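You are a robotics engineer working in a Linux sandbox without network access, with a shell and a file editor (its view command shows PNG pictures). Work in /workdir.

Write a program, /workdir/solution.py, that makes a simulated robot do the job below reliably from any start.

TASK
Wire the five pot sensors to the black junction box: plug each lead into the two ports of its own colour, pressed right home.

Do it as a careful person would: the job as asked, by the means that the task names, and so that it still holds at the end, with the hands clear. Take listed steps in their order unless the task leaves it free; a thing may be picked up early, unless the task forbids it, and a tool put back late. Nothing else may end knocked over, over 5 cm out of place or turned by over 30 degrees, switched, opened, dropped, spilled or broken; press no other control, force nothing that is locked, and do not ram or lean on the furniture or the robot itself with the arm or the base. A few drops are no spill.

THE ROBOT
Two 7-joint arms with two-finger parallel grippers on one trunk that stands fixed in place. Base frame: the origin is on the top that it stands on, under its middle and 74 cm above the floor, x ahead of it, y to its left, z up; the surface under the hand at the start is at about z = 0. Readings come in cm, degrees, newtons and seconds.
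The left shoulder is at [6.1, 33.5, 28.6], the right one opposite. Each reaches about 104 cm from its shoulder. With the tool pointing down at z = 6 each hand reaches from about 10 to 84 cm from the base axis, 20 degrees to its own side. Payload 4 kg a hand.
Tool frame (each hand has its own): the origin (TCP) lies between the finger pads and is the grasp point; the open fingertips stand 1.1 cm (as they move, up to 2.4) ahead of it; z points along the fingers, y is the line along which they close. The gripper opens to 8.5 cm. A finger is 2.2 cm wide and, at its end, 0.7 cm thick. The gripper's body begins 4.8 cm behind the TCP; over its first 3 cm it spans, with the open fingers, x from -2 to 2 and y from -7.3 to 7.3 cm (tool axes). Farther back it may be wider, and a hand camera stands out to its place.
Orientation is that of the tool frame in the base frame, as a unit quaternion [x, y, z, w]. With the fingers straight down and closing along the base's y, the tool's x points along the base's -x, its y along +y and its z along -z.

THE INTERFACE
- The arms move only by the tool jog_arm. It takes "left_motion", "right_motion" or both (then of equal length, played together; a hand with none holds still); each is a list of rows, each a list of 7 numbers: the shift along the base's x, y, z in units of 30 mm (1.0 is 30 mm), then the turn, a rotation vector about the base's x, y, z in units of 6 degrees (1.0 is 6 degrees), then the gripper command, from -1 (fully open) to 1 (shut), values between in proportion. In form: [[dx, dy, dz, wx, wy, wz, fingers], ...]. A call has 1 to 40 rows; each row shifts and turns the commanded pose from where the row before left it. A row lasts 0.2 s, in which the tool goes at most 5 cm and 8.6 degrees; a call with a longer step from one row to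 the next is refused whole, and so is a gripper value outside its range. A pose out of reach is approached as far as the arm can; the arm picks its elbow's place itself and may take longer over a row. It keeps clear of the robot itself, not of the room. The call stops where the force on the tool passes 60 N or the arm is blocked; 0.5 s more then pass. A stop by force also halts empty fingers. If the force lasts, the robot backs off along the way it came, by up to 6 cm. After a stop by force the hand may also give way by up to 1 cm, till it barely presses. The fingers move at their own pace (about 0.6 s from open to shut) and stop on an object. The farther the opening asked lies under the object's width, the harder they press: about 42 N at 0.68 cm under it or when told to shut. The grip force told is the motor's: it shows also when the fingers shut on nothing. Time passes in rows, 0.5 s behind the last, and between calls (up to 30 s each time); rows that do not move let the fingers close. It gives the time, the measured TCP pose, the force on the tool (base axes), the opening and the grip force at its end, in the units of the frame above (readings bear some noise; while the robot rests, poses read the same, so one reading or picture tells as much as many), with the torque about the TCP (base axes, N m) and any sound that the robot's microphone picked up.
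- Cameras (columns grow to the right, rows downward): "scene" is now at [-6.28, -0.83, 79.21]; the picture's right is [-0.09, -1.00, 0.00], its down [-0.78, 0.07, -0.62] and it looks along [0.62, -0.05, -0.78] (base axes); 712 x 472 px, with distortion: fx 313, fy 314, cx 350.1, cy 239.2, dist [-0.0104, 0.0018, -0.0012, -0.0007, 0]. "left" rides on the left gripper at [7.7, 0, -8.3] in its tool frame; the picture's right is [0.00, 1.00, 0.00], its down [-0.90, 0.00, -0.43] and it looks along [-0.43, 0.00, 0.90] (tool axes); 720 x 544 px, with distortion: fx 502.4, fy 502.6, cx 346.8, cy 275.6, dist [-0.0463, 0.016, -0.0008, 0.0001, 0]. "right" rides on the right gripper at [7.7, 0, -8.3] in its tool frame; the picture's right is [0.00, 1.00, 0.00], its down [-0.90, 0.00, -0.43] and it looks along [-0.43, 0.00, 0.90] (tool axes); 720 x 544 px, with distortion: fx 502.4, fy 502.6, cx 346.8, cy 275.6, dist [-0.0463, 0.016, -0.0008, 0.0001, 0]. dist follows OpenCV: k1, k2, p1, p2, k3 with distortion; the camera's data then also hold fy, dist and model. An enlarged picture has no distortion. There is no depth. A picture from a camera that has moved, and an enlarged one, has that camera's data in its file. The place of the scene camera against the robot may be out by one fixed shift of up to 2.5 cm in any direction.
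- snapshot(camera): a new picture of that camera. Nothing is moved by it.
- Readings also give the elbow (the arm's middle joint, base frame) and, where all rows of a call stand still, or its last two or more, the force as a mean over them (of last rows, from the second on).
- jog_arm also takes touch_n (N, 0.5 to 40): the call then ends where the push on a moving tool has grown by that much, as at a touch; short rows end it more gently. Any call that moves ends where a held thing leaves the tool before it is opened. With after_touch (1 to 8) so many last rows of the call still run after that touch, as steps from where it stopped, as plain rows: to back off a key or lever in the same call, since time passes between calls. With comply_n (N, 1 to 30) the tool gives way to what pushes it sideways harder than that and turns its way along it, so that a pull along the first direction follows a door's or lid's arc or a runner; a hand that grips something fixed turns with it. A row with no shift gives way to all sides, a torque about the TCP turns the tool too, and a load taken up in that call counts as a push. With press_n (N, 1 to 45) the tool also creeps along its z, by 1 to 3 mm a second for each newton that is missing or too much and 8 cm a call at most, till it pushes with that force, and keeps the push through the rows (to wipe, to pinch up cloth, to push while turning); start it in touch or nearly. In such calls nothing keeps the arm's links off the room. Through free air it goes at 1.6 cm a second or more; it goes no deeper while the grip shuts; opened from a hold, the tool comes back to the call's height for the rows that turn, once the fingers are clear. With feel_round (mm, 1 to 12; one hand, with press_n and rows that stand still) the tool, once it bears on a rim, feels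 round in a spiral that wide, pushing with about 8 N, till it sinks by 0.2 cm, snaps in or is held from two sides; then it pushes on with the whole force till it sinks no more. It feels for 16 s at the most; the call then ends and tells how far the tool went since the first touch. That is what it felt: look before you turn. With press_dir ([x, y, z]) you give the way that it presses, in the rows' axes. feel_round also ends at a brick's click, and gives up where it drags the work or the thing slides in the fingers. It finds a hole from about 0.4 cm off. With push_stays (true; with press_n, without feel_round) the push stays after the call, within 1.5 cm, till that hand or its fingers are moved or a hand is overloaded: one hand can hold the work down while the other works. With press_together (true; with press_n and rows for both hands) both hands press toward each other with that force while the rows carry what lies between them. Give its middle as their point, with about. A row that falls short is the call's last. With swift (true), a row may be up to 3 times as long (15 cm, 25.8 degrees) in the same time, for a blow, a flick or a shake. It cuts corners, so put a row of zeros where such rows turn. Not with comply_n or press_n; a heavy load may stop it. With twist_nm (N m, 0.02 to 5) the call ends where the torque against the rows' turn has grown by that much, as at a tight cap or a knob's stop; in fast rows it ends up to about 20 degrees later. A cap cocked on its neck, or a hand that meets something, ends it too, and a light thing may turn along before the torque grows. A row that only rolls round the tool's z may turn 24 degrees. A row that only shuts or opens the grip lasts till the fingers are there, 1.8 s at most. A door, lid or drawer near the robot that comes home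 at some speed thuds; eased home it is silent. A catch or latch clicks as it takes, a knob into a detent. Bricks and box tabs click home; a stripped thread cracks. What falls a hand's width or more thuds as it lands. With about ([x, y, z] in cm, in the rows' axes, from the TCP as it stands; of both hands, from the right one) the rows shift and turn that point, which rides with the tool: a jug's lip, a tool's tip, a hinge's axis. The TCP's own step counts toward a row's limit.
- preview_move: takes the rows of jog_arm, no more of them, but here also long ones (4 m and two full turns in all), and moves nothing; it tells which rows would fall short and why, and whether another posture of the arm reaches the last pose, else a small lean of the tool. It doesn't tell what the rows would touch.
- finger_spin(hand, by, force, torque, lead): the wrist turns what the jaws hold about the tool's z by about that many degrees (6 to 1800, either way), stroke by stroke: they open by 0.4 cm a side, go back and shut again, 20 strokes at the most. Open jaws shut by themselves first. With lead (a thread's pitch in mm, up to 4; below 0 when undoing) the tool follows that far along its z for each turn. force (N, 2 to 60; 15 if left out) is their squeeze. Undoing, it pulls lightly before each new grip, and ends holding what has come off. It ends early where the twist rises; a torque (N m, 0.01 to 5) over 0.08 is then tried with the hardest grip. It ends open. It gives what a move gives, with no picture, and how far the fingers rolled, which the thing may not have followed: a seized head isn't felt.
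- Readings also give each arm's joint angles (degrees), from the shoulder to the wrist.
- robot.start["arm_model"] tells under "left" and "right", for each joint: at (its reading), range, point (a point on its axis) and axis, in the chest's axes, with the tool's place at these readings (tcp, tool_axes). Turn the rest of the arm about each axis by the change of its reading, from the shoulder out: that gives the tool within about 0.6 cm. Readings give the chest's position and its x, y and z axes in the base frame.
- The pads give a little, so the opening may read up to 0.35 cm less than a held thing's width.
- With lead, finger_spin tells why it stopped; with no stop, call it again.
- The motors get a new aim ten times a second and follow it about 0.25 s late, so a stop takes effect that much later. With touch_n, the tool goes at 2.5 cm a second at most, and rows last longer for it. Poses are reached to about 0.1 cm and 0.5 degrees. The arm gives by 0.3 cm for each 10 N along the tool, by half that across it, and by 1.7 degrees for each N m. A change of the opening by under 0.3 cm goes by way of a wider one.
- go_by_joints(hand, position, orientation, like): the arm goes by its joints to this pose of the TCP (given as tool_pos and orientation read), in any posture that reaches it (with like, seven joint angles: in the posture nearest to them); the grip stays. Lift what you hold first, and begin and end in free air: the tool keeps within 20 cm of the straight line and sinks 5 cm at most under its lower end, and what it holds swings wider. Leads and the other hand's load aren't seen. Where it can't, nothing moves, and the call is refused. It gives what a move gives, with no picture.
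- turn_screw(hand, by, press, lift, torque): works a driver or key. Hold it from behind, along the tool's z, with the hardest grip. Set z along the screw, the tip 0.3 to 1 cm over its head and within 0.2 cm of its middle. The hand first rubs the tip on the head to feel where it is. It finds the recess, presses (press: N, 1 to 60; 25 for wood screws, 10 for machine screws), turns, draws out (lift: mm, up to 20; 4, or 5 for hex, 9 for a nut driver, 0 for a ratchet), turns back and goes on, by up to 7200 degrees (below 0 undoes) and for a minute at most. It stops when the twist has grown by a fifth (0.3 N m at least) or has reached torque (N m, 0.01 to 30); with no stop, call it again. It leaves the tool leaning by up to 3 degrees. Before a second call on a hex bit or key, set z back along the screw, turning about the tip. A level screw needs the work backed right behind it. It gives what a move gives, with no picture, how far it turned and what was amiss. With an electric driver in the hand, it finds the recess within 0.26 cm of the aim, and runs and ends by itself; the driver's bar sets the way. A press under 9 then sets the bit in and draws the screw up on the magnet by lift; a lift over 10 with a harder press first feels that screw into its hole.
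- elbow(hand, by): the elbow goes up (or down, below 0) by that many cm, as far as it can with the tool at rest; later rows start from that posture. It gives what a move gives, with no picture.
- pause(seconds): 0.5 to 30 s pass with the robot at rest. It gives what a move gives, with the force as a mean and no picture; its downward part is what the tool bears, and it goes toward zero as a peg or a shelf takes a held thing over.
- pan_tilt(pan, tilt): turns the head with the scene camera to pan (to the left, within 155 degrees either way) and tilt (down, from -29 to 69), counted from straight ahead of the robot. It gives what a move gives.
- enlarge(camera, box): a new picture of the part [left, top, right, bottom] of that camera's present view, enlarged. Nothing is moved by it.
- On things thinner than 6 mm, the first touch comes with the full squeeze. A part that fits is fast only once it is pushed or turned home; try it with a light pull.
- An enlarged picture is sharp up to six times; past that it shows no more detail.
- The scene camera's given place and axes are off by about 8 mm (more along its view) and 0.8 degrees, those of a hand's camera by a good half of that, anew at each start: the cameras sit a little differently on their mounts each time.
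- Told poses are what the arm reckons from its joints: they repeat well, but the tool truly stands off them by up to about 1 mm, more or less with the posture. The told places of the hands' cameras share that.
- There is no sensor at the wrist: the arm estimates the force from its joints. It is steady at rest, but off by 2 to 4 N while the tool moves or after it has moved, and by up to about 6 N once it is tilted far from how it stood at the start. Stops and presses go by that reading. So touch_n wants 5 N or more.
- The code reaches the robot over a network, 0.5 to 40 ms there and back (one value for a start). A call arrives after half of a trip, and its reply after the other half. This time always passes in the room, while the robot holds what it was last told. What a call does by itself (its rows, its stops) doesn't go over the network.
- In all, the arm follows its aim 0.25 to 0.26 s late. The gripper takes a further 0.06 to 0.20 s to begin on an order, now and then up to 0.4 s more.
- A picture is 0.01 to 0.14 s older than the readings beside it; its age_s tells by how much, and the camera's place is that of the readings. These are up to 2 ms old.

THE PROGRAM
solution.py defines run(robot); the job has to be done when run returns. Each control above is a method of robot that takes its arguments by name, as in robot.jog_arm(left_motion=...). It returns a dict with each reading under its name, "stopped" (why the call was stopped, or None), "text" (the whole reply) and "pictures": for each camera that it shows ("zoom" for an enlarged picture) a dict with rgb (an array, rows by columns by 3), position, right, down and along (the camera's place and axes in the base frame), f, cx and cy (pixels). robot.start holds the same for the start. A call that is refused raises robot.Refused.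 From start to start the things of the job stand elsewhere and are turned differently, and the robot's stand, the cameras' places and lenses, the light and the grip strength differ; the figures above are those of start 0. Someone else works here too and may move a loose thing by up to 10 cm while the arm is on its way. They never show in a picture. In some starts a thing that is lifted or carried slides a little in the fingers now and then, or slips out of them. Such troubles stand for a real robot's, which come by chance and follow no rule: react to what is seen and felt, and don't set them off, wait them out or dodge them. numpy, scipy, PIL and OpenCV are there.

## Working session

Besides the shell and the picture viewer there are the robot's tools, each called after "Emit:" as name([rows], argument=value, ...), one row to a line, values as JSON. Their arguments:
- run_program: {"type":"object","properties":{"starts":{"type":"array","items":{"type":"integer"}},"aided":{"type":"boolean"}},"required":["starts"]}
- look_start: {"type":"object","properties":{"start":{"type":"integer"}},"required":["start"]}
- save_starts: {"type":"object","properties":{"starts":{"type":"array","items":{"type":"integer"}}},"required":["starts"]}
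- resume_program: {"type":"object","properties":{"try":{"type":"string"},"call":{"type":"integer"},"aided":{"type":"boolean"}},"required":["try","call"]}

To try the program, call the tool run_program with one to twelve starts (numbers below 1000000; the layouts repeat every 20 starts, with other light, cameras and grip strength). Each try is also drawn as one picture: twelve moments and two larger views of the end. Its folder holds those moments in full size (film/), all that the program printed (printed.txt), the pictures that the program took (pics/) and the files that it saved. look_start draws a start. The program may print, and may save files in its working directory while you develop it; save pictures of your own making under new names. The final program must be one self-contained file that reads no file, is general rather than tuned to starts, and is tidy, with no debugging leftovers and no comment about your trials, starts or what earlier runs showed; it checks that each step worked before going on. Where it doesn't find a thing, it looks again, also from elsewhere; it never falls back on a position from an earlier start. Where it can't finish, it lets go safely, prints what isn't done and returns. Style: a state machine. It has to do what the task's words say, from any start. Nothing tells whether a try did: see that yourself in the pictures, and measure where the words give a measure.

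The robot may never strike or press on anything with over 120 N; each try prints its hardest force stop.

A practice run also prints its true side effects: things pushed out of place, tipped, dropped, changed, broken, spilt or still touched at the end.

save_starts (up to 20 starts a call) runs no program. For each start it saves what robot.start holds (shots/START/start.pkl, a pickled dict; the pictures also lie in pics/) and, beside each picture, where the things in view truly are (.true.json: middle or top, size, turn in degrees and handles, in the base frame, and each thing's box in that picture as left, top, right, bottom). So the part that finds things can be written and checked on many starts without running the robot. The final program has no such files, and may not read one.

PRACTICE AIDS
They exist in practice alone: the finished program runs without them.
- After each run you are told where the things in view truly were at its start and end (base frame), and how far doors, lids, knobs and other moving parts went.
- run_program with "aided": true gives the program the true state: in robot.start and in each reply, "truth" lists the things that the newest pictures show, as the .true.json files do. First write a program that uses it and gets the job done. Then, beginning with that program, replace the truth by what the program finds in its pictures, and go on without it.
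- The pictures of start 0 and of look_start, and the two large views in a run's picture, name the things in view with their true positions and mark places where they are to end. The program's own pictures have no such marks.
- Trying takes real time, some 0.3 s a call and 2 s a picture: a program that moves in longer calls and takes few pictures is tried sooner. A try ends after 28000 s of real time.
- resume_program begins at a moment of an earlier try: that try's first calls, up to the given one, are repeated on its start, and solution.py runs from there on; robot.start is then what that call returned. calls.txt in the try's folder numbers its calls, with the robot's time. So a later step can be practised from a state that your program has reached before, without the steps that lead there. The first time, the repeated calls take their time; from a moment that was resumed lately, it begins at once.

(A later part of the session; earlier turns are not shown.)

```bash
cd /workdir; ls; cat build.sh; wc -l src/*
```

```text
build.sh
dev
pics
runs
shots
solution.py
src
src_v1
src_v2
src_v3
start0
view
#!/bin/bash
cd /workdir
if [ "$1" = final ]; then cat src/*.py > solution.py; else cat src/*.py dev/dbg.py dev/wrap.py > solution.py; [ -n "$1" ] && sed -i "s/^LIMIT=None/LIMIT=$1/" solution.py; fi
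python -c "import ast;ast.parse(open('solution.py').read())"
   74 src/a_base.py
   72 src/b_kin.py
   85 src/c_rig.py
   75 src/d_view.py
   83 src/e_board.py
  235 src/e_plug.py
  152 src/f_plan.py
   86 src/g_eyes.py
  715 src/h_job.py
 1577 total
```

```bash
cd /workdir; sed -n 1,520p src/h_job.py
```

```text
# --------------------------------------------------------------------------- the job

GRIP_TILT = 35.0
SLANT_GRIP = Plug(np.array([0.62, 0.0, 1.88]), heading(90 - GRIP_TILT)[[0, 2, 1]])
PICK_OPENING, TAKE_OPENING, RELEASE_OPENING = 2.8, 4.0, 2.6
KEEP_AZIMUTH = {"left": -100.0, "right": 0.0}
HANG_AZIMUTH = {"left": -140.0, "right": 20.0}
SPAN = 31.0
ROW = {"left": "junction box", "right": "sensor"}
PRESS = {"press_n": 24, "press_dir": [0, 0, -1]}
HOME, PROUD, LANDED, CROWDED = 0.8, 0.45, 0.35, 0.3
PATIENCE = 7


def is_slanted(grip):
    return angle_between(grip.axis, SLANT_GRIP.axis) < 20


def pose_for(grip, plug, azimuth):
    """The tool's pose, heading about `azimuth`, in which a plug held by that grip lies where `plug` is."""
    R = slant(azimuth, GRIP_TILT)
    R = turned_onto(R @ grip.axis, plug.axis) @ R
    return plug.centre - R @ grip.centre, R


def backed(pose, distance):
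    return pose[0] - distance * pose[1][:, 2], pose[1]


def raised(pose, height):
    return pose[0] + height * UP, pose[1]


def straightened(R):
    """The nearest tool axes with the fingers straight down."""
    return turned_onto(R[:, 2], -UP) @ R


def upright(tip):
    return Plug(tip + PIN_END * UP, -UP)


def cable_toward(grip, azimuth):
    """Tool axes with the fingers straight down in which the held plug's cable leaves toward that azimuth."""
    return slant(azimuth if grip.axis[0] > 0 else azimuth + 180, 0)


def hanging_pose(grip, spot, toward):
    """The pose from which a lead's free plug just touches the spot, with the cable leaving `toward` an azimuth."""
    out, height = (4.4, 36.1) if is_slanted(grip) else (7.7, 39.7)
    return spot - out * heading(toward) + height * UP, cable_toward(grip, toward)


def standing_grasp(plug, azimuth):
    """The pose in which the fingers take a standing plug. They follow its lean only so far:
    they square it up as they shut, and the camera must stay off the table."""
    forward, sideways = (np.degrees(np.arcsin(plug.axis @ heading(azimuth + a))) for a in (0, 90))
    R = turn(heading(azimuth) * np.radians(np.clip(sideways, -10, 10))) @ slant(azimuth, GRIP_TILT + np.clip(forward, -12, 10))
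    return plug.centre - R @ SLANT_GRIP.centre, R


def resting_pose(grip, spot, axes):
    """The pose with these axes in which a held plug lies just over the table, its pin at the spot."""
    plug = grip.carried((np.zeros(3), axes))
    return np.r_[(spot - PIN_END * plug.axis - plug.centre)[:2], max(2.7, 0.3 - plug.tip[2])], axes


def watch_pose(spot, azimuth):
    """The pose from which a hand looks at the spot where it is to take a standing plug."""
    return spot - 9 * heading(azimuth) + 13 * UP, slant(azimuth, 30)


def flat_grasp(plug, azimuth, pitch, roll):
    """The pose in which the fingers take a lying plug from above, their tips just off the table."""
    R = slant(azimuth, pitch)
    R = turn(heading(azimuth) * np.radians(roll)) @ R
    lowest = np.abs(R[2]) @ [1.1, PICK_OPENING / 2 + 0.7, 2.4]
    return plug.centre + R[:, 2] * (lowest + 0.3 - plug.centre[2]) / R[2, 2], R


class Job:
    """The state machine. The left hand serves the junction box and the right hand the sensors. A plug can
    only be pushed in from a slanted grip, which a hand takes while the other hand stands it on its pin."""

    def __init__(self, robot):
        self.rig = Planner(robot)
        self.eyes = Eyes(self.rig)
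        self.names, self.stands = None, {}
        self.colour, self.azimuth = None, None
        self.held = {hand: None for hand in HANDS}
        self.seated, self.proud = set(), set()
        self.seen = {}
        self.missed, self.teases = [], 0
        self.troubles, self.failures = Counter(), Counter()
        self.inspections = 0

    def run(self):
        state = self.survey
        while state:
            try:
                state = state()
            except (Trouble, self.rig.robot.Refused) as trouble:
                print(f"{self.colour or 'board'}, {state.__name__}: {trouble}")
                self.troubles[self.colour] += 1
                self.failures[state] += 1
                if state == self.finish:
                    break
                state = self.recover if self.troubles[self.colour] < 2 * PATIENCE else self.finish
        self.report()

    def report(self):
        missing = [f"the {colour} lead's {ROW[hand]} plug" for colour in TINTS for hand in HANDS
                   if (colour, hand) not in self.seated - self.proud]
        print("Not pressed home: " + ", ".join(missing) if missing else "All ten plugs are pressed home.")

    # ---- what is where

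    def port(self, hand, colour=None):
        first = 5 if hand == "left" else 0
        return self.rig.board.ports[self.names.index(colour or self.colour, first)]

    def port_azimuth(self, hand, port):
        """The box hand leans along its row over the empty ports. The sensor hand leans back over the pots,
        and a little to the side where its wrist would else be too straight."""
        yaw, plug = self.rig.board.yaw, upright(port)
        if hand == "left":
            return max(yaw - 90, -98)
        cost = lambda swing: swing / 20 + self.rig.posture(hand, pose_for(SLANT_GRIP, plug, yaw - swing), None, (0,))[0]
        return yaw - min((0, 15, 30, 45), key=cost)

    def on_table(self, point):
        return self.rig.board.distance(point) > 0 and 12 < point[0] < 85 and self.rig.wall < point[1] < 85

    def holds_plug(self, hand):
        return self.rig.grip[hand] == 1 and 1.15 < self.rig.width(hand) < 1.65

    def holders(self):
        return [hand for hand in HANDS if self.held[hand]]

    def ends(self):
        return {(self.colour, hand) for hand in HANDS}

    def anchor(self, hand):
        """Where the other end of the lead in this hand is held or plugged in; None if it is free."""
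        other = OTHER[hand]
        if self.held[other]:
            return self.rig.pose(other)[0]
        return self.port(other) + 3 * UP if (self.colour, other) in self.seated else None

    def note_plugs(self, view, colours):
        for colour in colours:
            plugs = self.eyes.sight(view, colour).lying(self.on_table)
            if len(plugs) > len(self.seen.get(colour, [])):
                self.seen[colour] = plugs

    def overviews(self, hand):
        """Poses from which the hand's camera covers its side of the table, and then the middle."""
        middle = self.rig.board.origin[1]
        y = middle + 40 if hand == "left" else self.rig.wall + 21
        aims = ((57, y, -22), (40, y, -15), (28, middle / 2 + 10 * SIDE[hand], -5), (60, middle + 14 * SIDE[hand], -25))
        return [self.eyes.aimed(hand, slant(180, tilt), np.array([x, y, 0]), 44) for x, y, tilt in aims]

    def choose_stand(self, taker):
        """A spot before the board where the taker can get at a standing plug, and the azimuth it comes from."""
        giver, rig, options = OTHER[taker], self.rig, []
        ys, azimuths = ((-6, -1, -11), (-105, -120)) if taker == "left" else ((16, 10, 22, 4), (40, 50, 30))
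        for (i, x), (j, y), (k, azimuth) in product(enumerate((31, 34, 28)), enumerate(ys), enumerate(azimuths)):
            spot = np.array([x, y, 0.0])
            cost = 0.8 * (i + j + k) + 2 * max(8 - rig.board.distance(spot), 0)
            if cost < min([option[0] for option in options], default=np.inf):
                cost += rig.posture(taker, watch_pose(spot, azimuth))[0] / 2
                taking, q = rig.posture(taker, pose_for(SLANT_GRIP, upright(spot), azimuth))
                if q is not None and cost < np.inf:
                    hang = raised(hanging_pose(Plug(UP, -heading(0)), spot, azimuth + 180), 4)
                    options.append((cost + taking + rig.posture(giver, hang, rig.balls(taker, q))[0], spot, azimuth))
        if not options:
            raise Trouble("no room before the board")
        return min(options, key=lambda option: option[0])[1:]

    def park(self, hand):
        """Take an empty hand out of the other arm's way."""
        place = [40.0, 48, 30] if hand == "left" else [36.0, -24, 30]
        self.rig.travel(hand, (np.array(place), slant(KEEP_AZIMUTH[hand], 0)), swivels=(20,) if hand == "left" else SWIVELS)

    # ---- states

    def survey(self):
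        rig, eyes = self.rig, self.eyes
        scene = eyes.snapshot("scene")
        rig.board, match = PortMap(scene).best()
        rig.wall = right_edge(scene)[0] + 1
        rig.set_both_fingers(TAKE_OPENING)
        rig.travel("right", (np.array([36.0, -24, 28]), slant(-60, 0)))
        if match < 0.3:
            rig.travel("left", (np.array([36.0, 34, 28]), slant(60, 0)))
            raise Trouble("the board does not show")
        eyes.discs.clear()
        wide = []
        for hand in HANDS:
            self.study_board(hand)
            first, second = self.overviews(hand)[:2]
            rig.travel(hand, first)
            wide.append(eyes.snapshot(hand))
            rig.glide({hand: [second]})
            wide.append(eyes.snapshot(hand))
        names = eyes.name_ports()
        edge, clearness = right_edge(wide[-1])
        if clearness > 0.3 and abs(edge - rig.wall) < 8:
            rig.wall = edge - 1
        for view in wide:
            self.note_plugs(view, TINTS)
        self.stands = {hand: self.choose_stand(hand) for hand in HANDS}
        self.names = names
        return self.next_lead

    def study_board(self, hand):
        """Find the board exactly, and with it how the hand's camera sits, from far and from near."""
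        rig, eyes = self.rig, self.eyes
        middle = rig.board.ports.mean(0)
        outward = bearing(middle - rig.arm[hand].points[1]) + 180
        for tilt, roll in ((30, 70), (15, 0), (30, -70))[::SIDE[hand]]:
            rig.travel(hand, eyes.aimed(hand, slant(outward, -tilt) @ turn(UP * np.radians(roll)), middle, 34))
            view = eyes.snapshot(hand)
            board, match = PortMap(view).best()
            if match > 0.25:
                eyes.note_discs(view, board)
                rig.board = board
        rig.board = eyes.calibrate(hand, rig.board)
        port = rig.board.ports[6 if hand == "left" else 2]
        near = pose_for(SLANT_GRIP, upright(port), self.port_azimuth(hand, port))
        rig.travel(hand, backed(near, 15))
        eyes.note_discs(eyes.snapshot(hand), rig.board)
        rig.glide({hand: [backed(near, 3)]})
        eyes.note_discs(eyes.snapshot(hand), rig.board)
        rig.glide({hand: [backed(near, 15)]})
        rig.board = eyes.calibrate(hand, rig.board)

    def next_lead(self):
        """The box's ports are filled from right to left, so that the box hand has no plug in its way."""
        self.missed, self.teases = [], 0
        self.failures.clear()
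        for self.colour in self.names[5:]:
            if self.troubles[self.colour] < PATIENCE and not self.ends() <= self.seated - self.proud:
                return self.decide
        self.colour = None
        return self.inspect if self.inspections < 3 else self.finish

    def decide(self):
        holders, seated = self.holders(), self.ends() & self.seated
        if self.troubles[self.colour] >= PATIENCE or max(self.failures.values(), default=0) >= 2 and holders:
            return self.set_down if holders else self.next_lead
        if not holders:
            if len(seated) == 2 and not seated & self.proud:
                return self.next_lead
            return self.regrip if seated else self.pick_up
        if len(holders) + len(seated) == 1:
            return self.hand_over
        if not all(is_slanted(self.held[hand]) for hand in holders):
            return self.lay_down
        return self.carry_to_port

    def search(self):
        rig = self.rig
        self.seen.pop(self.colour, None)
        for hand in HANDS:
            self.park(OTHER[hand])
            for pose in self.overviews(hand):
                if rig.posture(hand, pose, rig.other_balls(hand))[1] is not None:
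                    rig.travel(hand, pose)
                    self.note_plugs(self.eyes.snapshot(hand), [self.colour])
                if self.seen.get(self.colour):
                    return self.pick_up
        raise Trouble("the lead is not to be seen")

    def best_grasp(self, hand, plugs, sight=None):
        """The plug that is easiest to take, and the pose for it. One whose cable runs under another lead
        would lift that with it."""
        rig, best = self.rig, (np.inf, None, None)
        for plug in plugs:
            base = 3 * self.misses(plug) + 0.05 * np.linalg.norm(plug.centre - rig.pose(hand)[0])
            if sight:
                base += 12 * min(sight.clutter(plug), CROWDED + sight.crowding(plug, (1.5, 3.6), (0.6, 1.5)) / 2)
                base += 0.4 * max(20 - sight.free_length(plug), 0)
            for flip, pitch, roll in product((0, 180), (0, 14, -14), (0, 9, -9)):
                cost = base + 0.012 * flip + 0.1 * abs(pitch) + 0.25 * abs(roll)
                if cost < best[0]:
                    pose = flat_grasp(plug, bearing(plug.axis) + flip, pitch, roll)
                    cost += rig.posture(hand, pose, swivels=(0, 15 * -SIDE[hand]))[0]
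                    if cost < best[0] and rig.posture(hand, raised(pose, 11))[1] is not None:
                        best = (cost, plug, pose)
        if best[1] is None:
            raise Trouble("no plug of the lead is within reach")
        return best[1:]

    def misses(self, plug):
        return sum(np.linalg.norm(plug.centre - place) < 1.5 for place in self.missed)

    def look_over(self, hand, plug, grasp):
        """A sight of the whole lead from above."""
        rig = self.rig
        poses = [self.eyes.aimed(hand, grasp[1], plug.centre - reach * plug.axis, far)
                 for reach, far in ((7, 36), (3, 32))] + [raised(grasp, 20)]
        clear = [pose for pose in poses if rig.posture(hand, pose, rig.other_balls(hand))[0] < 6]
        rig.travel(hand, clear[0] if clear else raised(grasp, 11))
        return self.eyes.sight(self.eyes.snapshot(hand), self.colour)

    def pick_up(self):
        rig, eyes = self.rig, self.eyes
        if not self.seen.get(self.colour):
            return self.search
        plugs = self.seen[self.colour]
        hand = "left" if plugs[0].centre[1] > rig.board.origin[1] / 2 else "right"
        rig.set_fingers(hand, PICK_OPENING)
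        plug, grasp = self.best_grasp(hand, plugs)
        if rig.posture(hand, raised(grasp, 6), rig.other_balls(hand))[0] > rig.posture(hand, raised(grasp, 6))[0]:
            self.park(OTHER[hand])
        wide = self.look_over(hand, plug, grasp)
        self.seen[self.colour] = wide.lying(self.on_table)
        if not self.seen[self.colour]:
            return self.search
        plug, grasp = self.best_grasp(hand, self.seen[self.colour], wide)
        rig.travel(hand, raised(grasp, 6), near=(28, 25))
        sight = eyes.sight(eyes.close_up(hand, plug.centre, 4), self.colour)
        close = sight.lying(lambda point: np.linalg.norm(point - plug.centre) < 1.5)
        if not close:
            self.missed.append(plug.centre)
            raise Trouble("the plug is not where it was")
        plug, grasp = close[0], (grasp[0] + close[0].centre - plug.centre, grasp[1])
        if self.teases < 3 and (sight.clutter(plug) > CROWDED + 0.1 * self.teases or self.misses(plug) > self.teases):
            return self.tease(hand, plug, grasp, wide)
        self.missed.append(plug.centre)
        self.come_down(hand, grasp)
        self.take(hand, plug)
        self.seen.pop(self.colour)
        p, R = rig.pose(hand)
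        y = max(p[1], rig.wall + 15 if hand == "right" else 38)
        rig.glide({hand: [(p + 8 * UP, R), (np.array([min(p[0], 47), y, 33]), R), (np.array([33, y, 43.5]), R)]},
                  speed=14)
        return self.decide

    def come_down(self, hand, grasp):
        self.rig.glide({hand: [raised(grasp, 3), grasp]}, speed=8)
        if self.rig.pose(hand)[0][2] > grasp[0][2] + 0.3:
            raise Trouble("a finger came down on something")

    def tease(self, hand, plug, grasp, sight):
        """Draw a crowded plug by its pin onto bare table."""
        rig = self.rig
        self.teases += 1
        p, R = grasp[0] + 2.55 * plug.axis, grasp[1]
        patch = plug.centre + level_grid((-3, -3), (3.1, 3.1), 0.3, -0.5)
        room = lambda way: sight.view.sample(patch + way, sight.wood).mean() + 0.005 * way @ plug.axis
        ways = [6 * heading(bearing(plug.axis) + angle) for angle in range(-90, 91, 30)]
        way = max((way for way in ways if rig.posture(hand, (p + way, R))[1] is not None), key=room, default=None)
        if way is None or rig.posture(hand, (p, R))[1] is None:
            self.teases = 3
            return self.pick_up
        rig.set_fingers(hand, 1.5)
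        self.come_down(hand, (p, R))
        rig.set_fingers(hand, 0)
        rig.glide({hand: [(p + 1.5 * UP, R), (p + way + 1.5 * UP, R), (p + way + 0.1 * UP, R)]}, speed=6)
        rig.set_fingers(hand, PICK_OPENING)
        rig.glide({hand: [(p + way + 9 * UP, R)]})
        self.seen[self.colour] = [Plug(plug.centre + way, plug.axis)]
        return self.pick_up

    def standing_plug(self, taker, good):
        """The plug at the taker's stand; None if it does not show or is not still. The third and nearest
        look is only for a plug that stands `good`, since the hand might else touch its cable."""
        rig, eyes = self.rig, self.eyes
        spot, azimuth = self.stands[taker]
        plug, places, plugs = upright(spot), [], []
        for radius, back, aside in ((9, None, None), (5, 9, 6), (4.5, 5, 0)):
            if plugs:
                p, R = backed(pose_for(SLANT_GRIP, upright(plug.tip * [1, 1, 0]), azimuth), back)
                rig.glide({taker: [(p + aside * heading(azimuth + 90 * SIDE[taker]), R)]})
            view = eyes.close_up(taker, plug.centre, radius)
            plug = eyes.sight(view, self.colour).standing(plug.centre)
            places, plugs = places + [view.position], plugs + [plug]
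            if plug and len(plugs) > 1:
                plug = triangulate(places, plugs)
            if not plug or not -1 < plug.tip[2] < 6:
                return None
            if len(plugs) == 2 and (plug.tip[2] > 2 * LANDED or not good(plug)):
                return plug
        ray = plug.centre - places[-1]
        return plug if plug.tip[2] > LANDED else Plug(plug.centre - ray * plug.tip[2] / ray[2], plug.axis)

    def stand_up(self, giver, hang):
        """Land the free plug on its pin, and draw its cable away from the taker till it stands upright."""
        rig, taker = self.rig, OTHER[giver]
        spot, azimuth = self.stands[taker]
        ahead = heading(azimuth)
        draw, depth = (6 if is_slanted(self.held[giver]) else 3) * ahead, 0.8
        rig.glide({giver: [raised(hang, 0.8)]}, speed=3)
        rig.glide({giver: [raised(hang, -depth)]}, speed=0.8)
        for attempt in range(9):
            if attempt:
                rig.glide({taker: [watch_pose(spot, azimuth)]})
            rig.glide({giver: [(hang[0] + draw - (depth + draw @ draw / 70) * UP, hang[1])]}, speed=2.5)
            rig.stay(giver, 3)
            self.check_grip(giver)
            good = lambda plug: plug.axis @ ahead < 0.12 + 0.03 * attempt and angle_between(plug.axis, -UP) < 18 + 2 * attempt
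            plug = self.standing_plug(taker, good)
            if not plug:
                depth += 0.6
            elif plug.tip[2] > (LANDED if good(plug) else 2 * LANDED):
                depth += plug.tip[2] + 0.2
            elif not good(plug):
                lean = plug.axis * [1, 1, 0]
                draw = capped(draw + capped(25 * lean + ahead, 7), 15)
                depth -= 6 * lean @ lean
            else:
                return plug
        raise Trouble("the free plug does not stand still on its pin")

    def hand_over(self):
        rig = self.rig
        giver = self.holders()[0]
        taker = OTHER[giver]
        spot, azimuth = self.stands[taker]
        toward = HANG_AZIMUTH[giver] if is_slanted(self.held[giver]) else azimuth + 180
        hang = hanging_pose(self.held[giver], spot, toward)
        rig.set_fingers(taker, TAKE_OPENING)
        rig.travel(taker, watch_pose(spot, azimuth))
        if rig.pose(giver)[0][2] < 30:
            rig.glide({giver: [raised(hang, -3), raised(hang, 1.5)]}, speed=12)
            if giver == "right":
                rig.raise_elbow(giver)
        else:
            rig.travel(giver, raised(hang, 4), floor=34)
        plug = self.stand_up(giver, hang)
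        grasp = standing_grasp(plug, azimuth)
        if rig.posture(taker, grasp)[1] is None:
            raise Trouble("the free plug stands out of reach")
        rig.glide({taker: [backed(grasp, 5)]})
        rig.glide({taker: [grasp]}, speed=6)
        self.take(taker, plug)
        clear, apart = spot - 7 * heading(azimuth) + 16 * UP, unit(heading(max(azimuth, -85)) + 0.6 * UP)
        if is_slanted(self.held[giver]):
            away = rig.facing(giver, clear + SPAN * apart, toward)
        else:
            away = clear + (SPAN + 2) * apart, hang[1]
        rig.swing(taker, {taker: (clear, slant(azimuth - 10, 15)), giver: away})
        rig.raise_elbow("right")
        return self.decide

    def check_grip(self, hand):
        if not self.holds_plug(hand):
            raise Trouble(f"the {hand} hand does not hold the plug alone")

    def take(self, hand, plug):
        """Shut the fingers on a plug; they centre it and square it up between them."""
        self.rig.set_fingers(hand, 0)
        self.check_grip(hand)
        centre, axis = plug.seen_from(self.rig.pose(hand))
        self.held[hand] = Plug(centre * [1, 0, 1], unit(axis * [1, 0, 1]))

    def lay_down(self):
        """The hand with the poorer grip lays its plug between the stands, to take it anew from its own."""
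        rig = self.rig
        hand = max(HANDS, key=lambda h: angle_between(self.held[h].axis, SLANT_GRIP.axis))
        keeper, spot = OTHER[hand], np.mean([spot for spot, _ in self.stands.values()], axis=0)
        toward = 85 * SIDE[keeper]
        down = resting_pose(self.held[hand], spot, cable_toward(self.held[hand], toward))
        aside = rig.facing(keeper, spot + SPAN * heading(toward) + 14 * UP, toward + 180)
        rig.swing(keeper, {hand: raised(down, 10), keeper: raised(aside, 3)})
        rig.glide({hand: [down], keeper: [aside]}, speed=8)
        self.held[hand] = None
        rig.set_fingers(hand, TAKE_OPENING)
        rig.glide({hand: [raised(down, 7), (down[0] + [0, 4 * SIDE[hand], 14], down[1])]})
        return self.decide

    def port_pose(self, hand, offset):
        """The pose that has the tip of the hand's plug at that offset from its port."""
        return pose_for(self.held[hand] or SLANT_GRIP, upright(self.port(hand) + offset), self.azimuth)

    def approach_pose(self, hand):
        return backed(self.port_pose(hand, 2 * UP), 16 if hand == "left" else 13)

    def tip_height(self, hand):
        return (self.held[hand].carried(self.rig.pose(hand)).tip - self.port(hand))[2]

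    def carry_to_port(self):
        rig = self.rig
        hand = self.holders()[0]
        self.azimuth = self.port_azimuth(hand, self.port(hand))
        if self.held[OTHER[hand]]:
            wait = rig.facing("right", self.port("left") + [-22, -12, 14], 15)
            rig.swing("left", {"left": self.approach_pose("left"), "right": wait})
        else:
            rig.travel(hand, self.approach_pose(hand), anchor=self.anchor(hand))
        self.check_grip(hand)
        rig.clutter = ARCH_HEIGHT
        if self.track_board(self.eyes.snapshot(hand)):
            return self.carry_to_port
        rig.glide({hand: [self.port_pose(hand, 2 * UP)]}, speed=14)
        return self.push_in

    def track_board(self, view):
        """Follow the board if it has been moved; returns whether it had."""
        layers = {colour: self.eyes.sight(view, colour).coloured for colour in TINTS}
        ports = PortMap(view, [layers[name] for name in self.names])
        board, match = ports.best()
        moved = match > 0.12 and ports.match(self.rig.board) < 0.5 * match
        if moved:
            self.rig.board = board
            self.stands = {hand: self.choose_stand(hand) for hand in HANDS}
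        return moved

    def line_up(self, hand):
        """Correct the port's place by its disc, and the grip if the plug has slid in the fingers."""
        board, grip = self.rig.board, self.held[hand]
        view = self.eyes.close_up(hand, self.port(hand) + 3 * UP, 5.5)
        lag = self.eyes.sight(view, self.colour).lag(grip.carried(self.rig.pose(hand)))
        if lag is not None and abs(lag) > 0.45:
            self.held[hand] = Plug(grip.centre - lag * grip.axis, grip.axis)
        centre = disc_centre(view, self.port(hand), 0.8)
```

```bash
cd /workdir; sed -n 520,720p src/h_job.py; cat src/f_plan.py
```

```text
        centre = disc_centre(view, self.port(hand), 0.8)
        if centre is not None:
            self.rig.board = Board(*(board.origin + centre - self.port(hand))[:2], board.yaw)
        return lag, self.rig.board.origin - board.origin

    def sweep_port(self, hand, aim, start):
        """Touch down beside the hole and circle it, to push any cable off; returns the height of the touch."""
        rig = self.rig
        beside = aim + 0.95 * heading(start)
        rig.glide({hand: [self.port_pose(hand, beside + 0.8 * UP)]}, speed=5)
        rig.move({hand: [self.port_pose(hand, beside - 0.6 * UP)]}, speed=1.2, touch_n=6)
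        level = self.tip_height(hand)
        over = aim + (level + 0.08) * UP
        circle = [self.port_pose(hand, over + 1.2 * heading(start + angle)) for angle in range(0, 391, 30)]
        rig.move({hand: circle + [self.port_pose(hand, over)]}, speed=3, touch_n=12)
        rig.glide({hand: [self.port_pose(hand, over + 0.05 * UP)]}, speed=3)
        return level

    def rock(self, hand, degrees):
        """A plug that sits askew in the fingers jams half way: lean it about its pin while pressing."""
        p, R = self.rig.pose(hand)
        pivot = self.held[hand].carried((p, R)).tip + 0.4 * UP
        lean = turn(heading(self.azimuth + 90) * np.radians(degrees))
        self.rig.move({hand: [(pivot + lean @ (p - pivot), lean @ R)]}, spin=8, **PRESS)

    def push_in(self):
        rig = self.rig
        hand = self.holders()[0]
        for ahead, side in ((0, 90), (0, -90), (0.6, 90), (-0.6, -90)):
            self.line_up(hand)
            level = self.sweep_port(hand, ahead * heading(self.azimuth), self.azimuth + side)
            self.check_grip(hand)
            rig.stay(hand, 3, feel_round=5, **PRESS)
            for lean in (8, -16, 8):
                if 0.25 < level - self.tip_height(hand) < HOME:
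                    self.rock(hand, lean)
            if level - self.tip_height(hand) >= HOME:
                return self.let_go
            rig.glide({hand: [raised(rig.pose(hand), 2 - self.tip_height(hand))]}, speed=4)
        raise Trouble(f"the plug does not go into the {ROW[hand]} port")

    def plug_lag(self, eye, hand, colour):
        """How far the plug stands off its port, as that camera sees it: infinite if the port's black socket
        shows bare, None if they are hidden."""
        port = self.port(hand, colour)
        sight = self.eyes.sight(self.eyes.close_up(eye, port + 2 * UP, 4), colour)
        port = disc_centre(sight.view, port, 0.6, least=0.45)
        if port is None:
            return None
        socket, disc = (np.median(sight.view.sample(port + r * ring(24)).max(-1)) for r in (0.48, 0.95))
        inner, outer = (sight.view.sample(port + r * ring(24), sight.coloured).mean() for r in (0.48, 0.95))
        if socket < 0.45 * disc and inner < 0.5 and outer > 0.8:
            return np.inf
        if colour == "white":
            sight.coloured = 1 - sight.black
        return sight.lag(Plug(port + BODY_END * UP, -UP))

    def note_lag(self, end, lag):
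        if lag == np.inf:
            self.seated.discard(end)
        elif lag is not None and lag > PROUD:
            self.proud.add(end)

    def let_go(self):
        rig = self.rig
        hand = self.holders()[0]
        self.check_grip(hand)
        self.held[hand] = None
        self.seated.add((self.colour, hand))
        self.failures.clear()
        rig.set_fingers(hand, RELEASE_OPENING)
        home = rig.pose(hand)
        rig.glide({hand: [backed(home, 5)]}, speed=10)
        self.note_lag((self.colour, hand), self.plug_lag(hand, hand, self.colour))
        self.withdraw(hand)
        if (self.colour, hand) not in self.seated:
            raise Trouble(f"the plug has not stayed in the {ROW[hand]} port")
        if hand == "left":
            self.park(hand)
        return self.decide

    def withdraw(self, hand):
        """Rise over the board with the fingers straight down, so that a loop of cable round them slides off."""
        board, (p, R) = self.rig.board, self.rig.pose(hand)
        across = ((p - board.origin) @ board.axes)[1]
        top = board.origin + board.axes @ [2.6, across / 2, 27], straightened(R)
        self.rig.glide({hand: [(p + 0.45 * (top[0] - p), top[1]), top]}, speed=12)

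    def regrip(self):
        """Take hold of a plug in its port: to press it home if it stands proud, or to draw it out if the
        other plug is loose, since the lead then has to go through the hands anew."""
        rig = self.rig
        end = min(self.ends() & self.proud or self.ends() & self.seated)
        hand = end[1]
        self.troubles[self.colour] += 1
        self.azimuth = self.port_azimuth(hand, self.port(hand))
        self.park(OTHER[hand])
        rig.set_fingers(hand, PICK_OPENING)
        rig.travel(hand, self.approach_pose(hand))
        if self.track_board(self.eyes.snapshot(hand)):
            return self.regrip
        rig.glide({hand: [backed(self.port_pose(hand, -UP), 5)]}, speed=14)
        lag = self.plug_lag(hand, hand, self.colour)
        self.proud.discard(end)
        if lag == np.inf or lag is not None and lag < PROUD and self.ends() <= self.seated:
            self.note_lag(end, lag)
            self.withdraw(hand)
            return self.decide
        depth = (PIN_END - BODY_END - np.clip(lag or 0, 0, 1)) * UP
        rig.glide({hand: [self.port_pose(hand, -depth)]}, speed=6)
        self.take(hand, upright(self.port(hand) - depth))
        if self.ends() <= self.seated:
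            for lean in (0, 5, -10, 5):
                self.rock(hand, lean)
            return self.let_go
        self.seated.discard(end)
        rig.glide({hand: [self.port_pose(hand, 2 * UP)]}, speed=3)
        rig.glide({hand: [backed(rig.pose(hand), 4)]})
        self.withdraw(hand)
        return self.recover

    def recover(self):
        """Take stock of what the hands still hold, and bring them to where the next step can begin."""
        rig = self.rig
        rig.call("pause", seconds=1)
        for hand in HANDS:
            if not (self.held[hand] and self.holds_plug(hand)):
                self.held[hand] = None
                rig.set_fingers(hand, PICK_OPENING)
            pose = rig.pose(hand)
            if pose[0][2] < 15:
                clear = backed(raised(pose, 2 if self.held[hand] else 0), 6)
                rig.move({hand: [raised(pose, 2 if self.held[hand] else 0), clear,
                                 raised(clear, max(17 - clear[0][2], 0))]}, speed=10)
        if not self.names:
            return self.survey if self.troubles[None] < 3 else self.finish
        if not self.colour:
            return self.next_lead
        holders = self.holders()
        if len(holders) == 1:
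            self.park(OTHER[holders[0]])
            if self.anchor(holders[0]) is None and rig.pose(holders[0])[0][2] < 35:
                self.lift(holders[0])
        return self.decide

    def lift(self, hand):
        """Raise a lead on the hand's own side till its free end hangs clear."""
        p, R = self.rig.pose(hand)
        R = straightened(R)
        self.rig.glide({hand: [(np.array([min(p[0], 45), p[1], 40]), R), (np.array([33, 28 * SIDE[hand], 43.5]), R)]},
                       speed=12)

    def set_down(self):
        """Lay what the hands hold on the table before the board."""
        rig = self.rig
        self.failures.clear()
        downs = {}
        for hand in self.holders():
            R = slant(KEEP_AZIMUTH[hand], 0) if is_slanted(self.held[hand]) else rig.pose(hand)[1]
            downs[hand] = resting_pose(self.held[hand], rig.board.origin + rig.board.axes @ [-17, 12 * SIDE[hand], 0], R)
        rig.glide({hand: [raised(down, np.clip(rig.pose(hand)[0][2], 16, 26)), raised(down, 2)]
                   for hand, down in downs.items()}, speed=12)
        rig.move({hand: [down] for hand, down in downs.items()}, speed=4)
        self.held = {hand: None for hand in HANDS}
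        rig.set_both_fingers(TAKE_OPENING)
        rig.glide({hand: [raised(down, 16)] for hand, down in downs.items()})
        return self.decide

    def inspect(self):
        """Look at every plug once more, since later leads may have tugged at it."""
        rig = self.rig
        self.inspections += 1
        lags = {end: [] for end in self.seated}
        doubtful = lambda: sorted(end for end in lags if min(lags[end], default=np.inf) > PROUD)
        for eye, swing in (("right", -10), ("left", -60)):
            if doubtful():
                self.park(OTHER[eye])
                middle = upright(rig.board.ports.mean(0))
                rig.travel(eye, backed(pose_for(SLANT_GRIP, middle, rig.board.yaw + swing), 20))
                self.track_board(self.eyes.snapshot(eye))
            for colour, hand in doubtful():
                lag = self.plug_lag(eye, hand, colour)
                lags[colour, hand] += [] if lag is None else [lag]
        for end in doubtful():
            self.note_lag(end, min(lags[end], default=None))
        return self.next_lead if any(lags[end] for end in doubtful()) else self.finish

    def finish(self):
        if self.holders():
            self.set_down()
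        for hand in HANDS:
            self.park(hand)


def run(robot):
    Job(robot).run()


# --------------------------------------------------------------------------- keeping clear

HAND_BALLS = np.array([  # x, y, z in the tool frame, and radius
    [0, 2.0, 1.2, 1.2], [0, -2.0, 1.2, 1.2], [0, 3.0, -2.2, 2.0], [0, -3.0, -2.2, 2.0],
    [0, 4.6, -6.5, 2.2], [0, -4.6, -6.5, 2.2], [-1, 0, -10.5, 4.8], [8.2, 0, -10.4, 2.8],
    [5, 2.2, -16.2, 3.8], [5, -2.2, -16.2, 3.8], [0, 0, -19, 4.6], [0, 0, -25, 4.6], [0, 0, -31, 5.3]])
TRUNK_BALLS = np.array([[-1.0, 0, z, 4.5] for z in range(4, 70, 6)] + [[-6.0, 0, 79, 9.0]])
SWIVELS = (0, 15, -15, 30, -30, 45, -45)
ARCH_HEIGHT, TETHER = 13.0, 34.0


class Trouble(Exception):
    """A step did not come off."""


class Planner(Rig):
    """Moves that keep the arms off the wall, the table, the board and each other."""

    def __init__(self, robot):
        super().__init__(robot)
        self.wall, self.board, self.clutter = -np.inf, None, 0.0

    def balls(self, hand, q):
        """The arm as a chain of balls: the hand's first, those near the shoulder last."""
        p, R, points, _ = self.arm[hand].chain(q)
        share = np.linspace(0, 1, 7)[1:, None]
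        centres = np.vstack([p + HAND_BALLS[:, :3] @ R.T, points[5] + share * (points[3] - points[5]),
                             points[3] + share * (points[1] - points[3]), points[0]])
        return centres, np.r_[HAND_BALLS[:, 3], [5.0] * 5, [6.0] * 4, [5.5] * 4]

    def gaps(self, hand, q, other):
        """Free space from the arm to the wall, the table, the board, the trunk and the other arm's balls."""
        centres, radii = self.balls(hand, q)
        between = lambda c, r: (np.linalg.norm(centres[:, None] - c, axis=-1) - radii[:, None] - r).min()
        return np.array([(centres[:, 1] - radii).min() - self.wall, (centres[:, 2] - radii).min(),
                         (self.board.distance(centres) - radii).min(),
                         between(TRUNK_BALLS[:, :3], TRUNK_BALLS[:, 3]), between(*other) if other else np.inf])

    def other_balls(self, hand):
        return self.balls(OTHER[hand], self.joints(OTHER[hand]))

    def posture(self, hand, pose, other=None, swivels=SWIVELS):
        """The cost and the angles of the best posture for a pose; the cost is infinite if none is clear."""
        best = (np.inf, None)
        for swivel in swivels:
            q = self.arm[hand].posture(pose, swivel) if abs(swivel) / 15 < best[0] else None
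            if q is None:
                continue
            gaps, margin = self.gaps(hand, q, other), self.arm[hand].margin(q)
            if margin < 4 or np.any(gaps < [0.7, -0.3, 0.3, 0.5, 1.0]):
                continue
            straight_wrist = max(32 - abs(np.degrees(q[5])), 0)
            cost = (abs(swivel) / 15 + max(20 - margin, 0) / 3 + straight_wrist / 3
                    + np.maximum([4, 0, 2, 4, 7] - gaps, 0).sum())
            best = min(best, (cost, q), key=lambda option: option[0])
        return best

    def _leg_cost(self, hand, a, b, other, floor, anchor):
        """Seconds for a move by the joints, plus a charge for passing close to things or pulling a lead taut."""
        degrees = np.degrees(np.abs(b - a).max())
        shares = np.linspace(0, 1, int(degrees / 5) + 3)[:, None]
        postures = a + shares * (b - a)
        gaps = np.array([self.gaps(hand, q, other) for q in postures])
        least = np.minimum([3.0, floor, 3.0, 1.0, 3.0], np.minimum(gaps[0], gaps[-1]) - 0.3)
        path = np.array([self.arm[hand].chain(q)[0] for q in postures])
        excess = np.maximum(least - gaps.min(0), 0).sum()
        if anchor is not None:
            excess += max(np.linalg.norm(path - anchor, axis=1).max() - TETHER, 0)
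        stray = np.linalg.norm(path - path[0] - shares * (path[-1] - path[0]), axis=1).max()
        sag = min(path[0, 2], path[-1, 2]) - path[:, 2].min()
        brushes = np.mean(self.board.distance(path, self.clutter) < 4)
        return 1 + degrees / 20 * (1 + 2 * brushes) + 100 * excess + 3 * max(stray - 15, sag - 3.5, 0)

    def route(self, hand, pose, floor, swivels, anchor):
        """Postures that lead to a pose with the hand at least `floor` over the table on the way."""
        other, start = self.other_balls(hand), self.joints(hand)
        goal = self.posture(hand, pose, other, swivels)[1]
        if goal is None:
            raise Trouble(f"the {hand} hand cannot reach {np.round(pose[0])}")
        best = (self._leg_cost(hand, start, goal, other, floor, anchor), [goal])
        if best[0] > 1.5 + np.degrees(np.abs(goal - start).max()) / 20:
            here, height = self.pose(hand), max(floor + 3, ARCH_HEIGHT + 9)
            home = np.array([33.0, 24.0 * SIDE[hand], max(height, 28)])
            stations = [(np.r_[p[:2], max(p[2], height)], R) for p, R in (here, blend(here, pose, 0.5), pose)]
            stations += [(home, R) for R in (here[1], pose[1])]
            first, middle, last, home_first, home_last = [self.posture(hand, s, other)[1] for s in stations]
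            for vias in ([first], [middle], [last], [home_first], [home_last], [first, last], [first, middle, last],
                         [first, home_last], [home_first, last], [home_first, home_last]):
                if all(q is not None for q in vias):
                    way = [start, *vias, goal]
                    cost = sum(self._leg_cost(hand, a, b, other, floor, anchor) for a, b in zip(way, way[1:]))
                    best = min(best, (cost, way[1:]), key=lambda option: option[0])
        if best[0] > 150:
            raise Trouble(f"the {hand} hand has no clear way to {np.round(pose[0])}")
        return best[1]

    def glide(self, ways, **options):
        """Like `move`, but it has to arrive."""
        for _ in range(2):
            stopped = self.move(ways, **options)
            if stopped:
                raise Trouble(f"the move was stopped: {stopped}")
            ways = {hand: poses[-1:] for hand, poses in ways.items()
                    if np.linalg.norm(self.pose(hand)[0] - poses[-1][0]) > 1.0}
            if not ways:
                return
        raise Trouble(f"the {' and the '.join(ways)} hand fell short")

    def raise_elbow(self, hand):
        """jog_arm lets the elbow drift outward, toward the wall: bring it up again."""
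        pose = self.pose(hand)
        q = self.posture(hand, pose, self.other_balls(hand))[1]
        if q is not None and np.abs(q - self.joints(hand)).max() > np.radians(18):
            stopped = self.go_by_joints(hand, pose, q)
            if stopped:
                raise Trouble(f"the {hand} hand was stopped: {stopped}")

    def swing(self, pivot, goal, speed=18.0):
        """Take both hands to their goals, one on an arc round the other, so that a lead between them stays
        stretched: a slack one would hook over a gripper."""
        other, start = OTHER[pivot], {hand: self.pose(hand) for hand in HANDS}
        first, last = (poses[other][0] - poses[pivot][0] for poses in (start, goal))
        ways = {hand: [] for hand in HANDS}
        for s in np.linspace(0, 1, 7)[1:]:
            span = (1 - s) * np.linalg.norm(first) + s * np.linalg.norm(last)
            chord = span * unit((1 - s) * unit(first) + s * unit(last))
            ways[pivot].append(blend(start[pivot], goal[pivot], s))
            ways[other].append((ways[pivot][-1][0] + chord, blend(start[other], goal[other], s)[1]))
        self.glide(ways, speed=speed)

    def facing(self, hand, position, azimuth):
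        """The pose with the fingers straight down and as near that heading as the last joint allows."""
        limit = bearing(position - self.arm[hand].points[1]) - 28
        return position, slant(min(wrapped(azimuth), limit), 0)

    def travel(self, hand, pose, floor=8.0, swivels=SWIVELS, anchor=None, near=(8, 15)):
        """Go to a pose in a sound posture; `anchor` is where the far end of a lead in this hand is fixed.
        Within the centimetres and degrees of `near` the tool goes straight."""
        here = self.pose(hand)
        if np.linalg.norm(pose[0] - here[0]) < near[0] and np.linalg.norm(rotvec(pose[1] @ here[1].T)) < np.radians(near[1]):
            return self.glide({hand: [pose]})
        route = self.route(hand, pose, floor, swivels, anchor)
        for q in route:
            station = pose if q is route[-1] else self.arm[hand].chain(q)[:2]
            try:
                stopped = self.go_by_joints(hand, station, q)
            except self.robot.Refused:
                stopped = self.move({hand: [station]})
            if stopped:
                raise Trouble(f"the {hand} hand was stopped: {stopped}")
```

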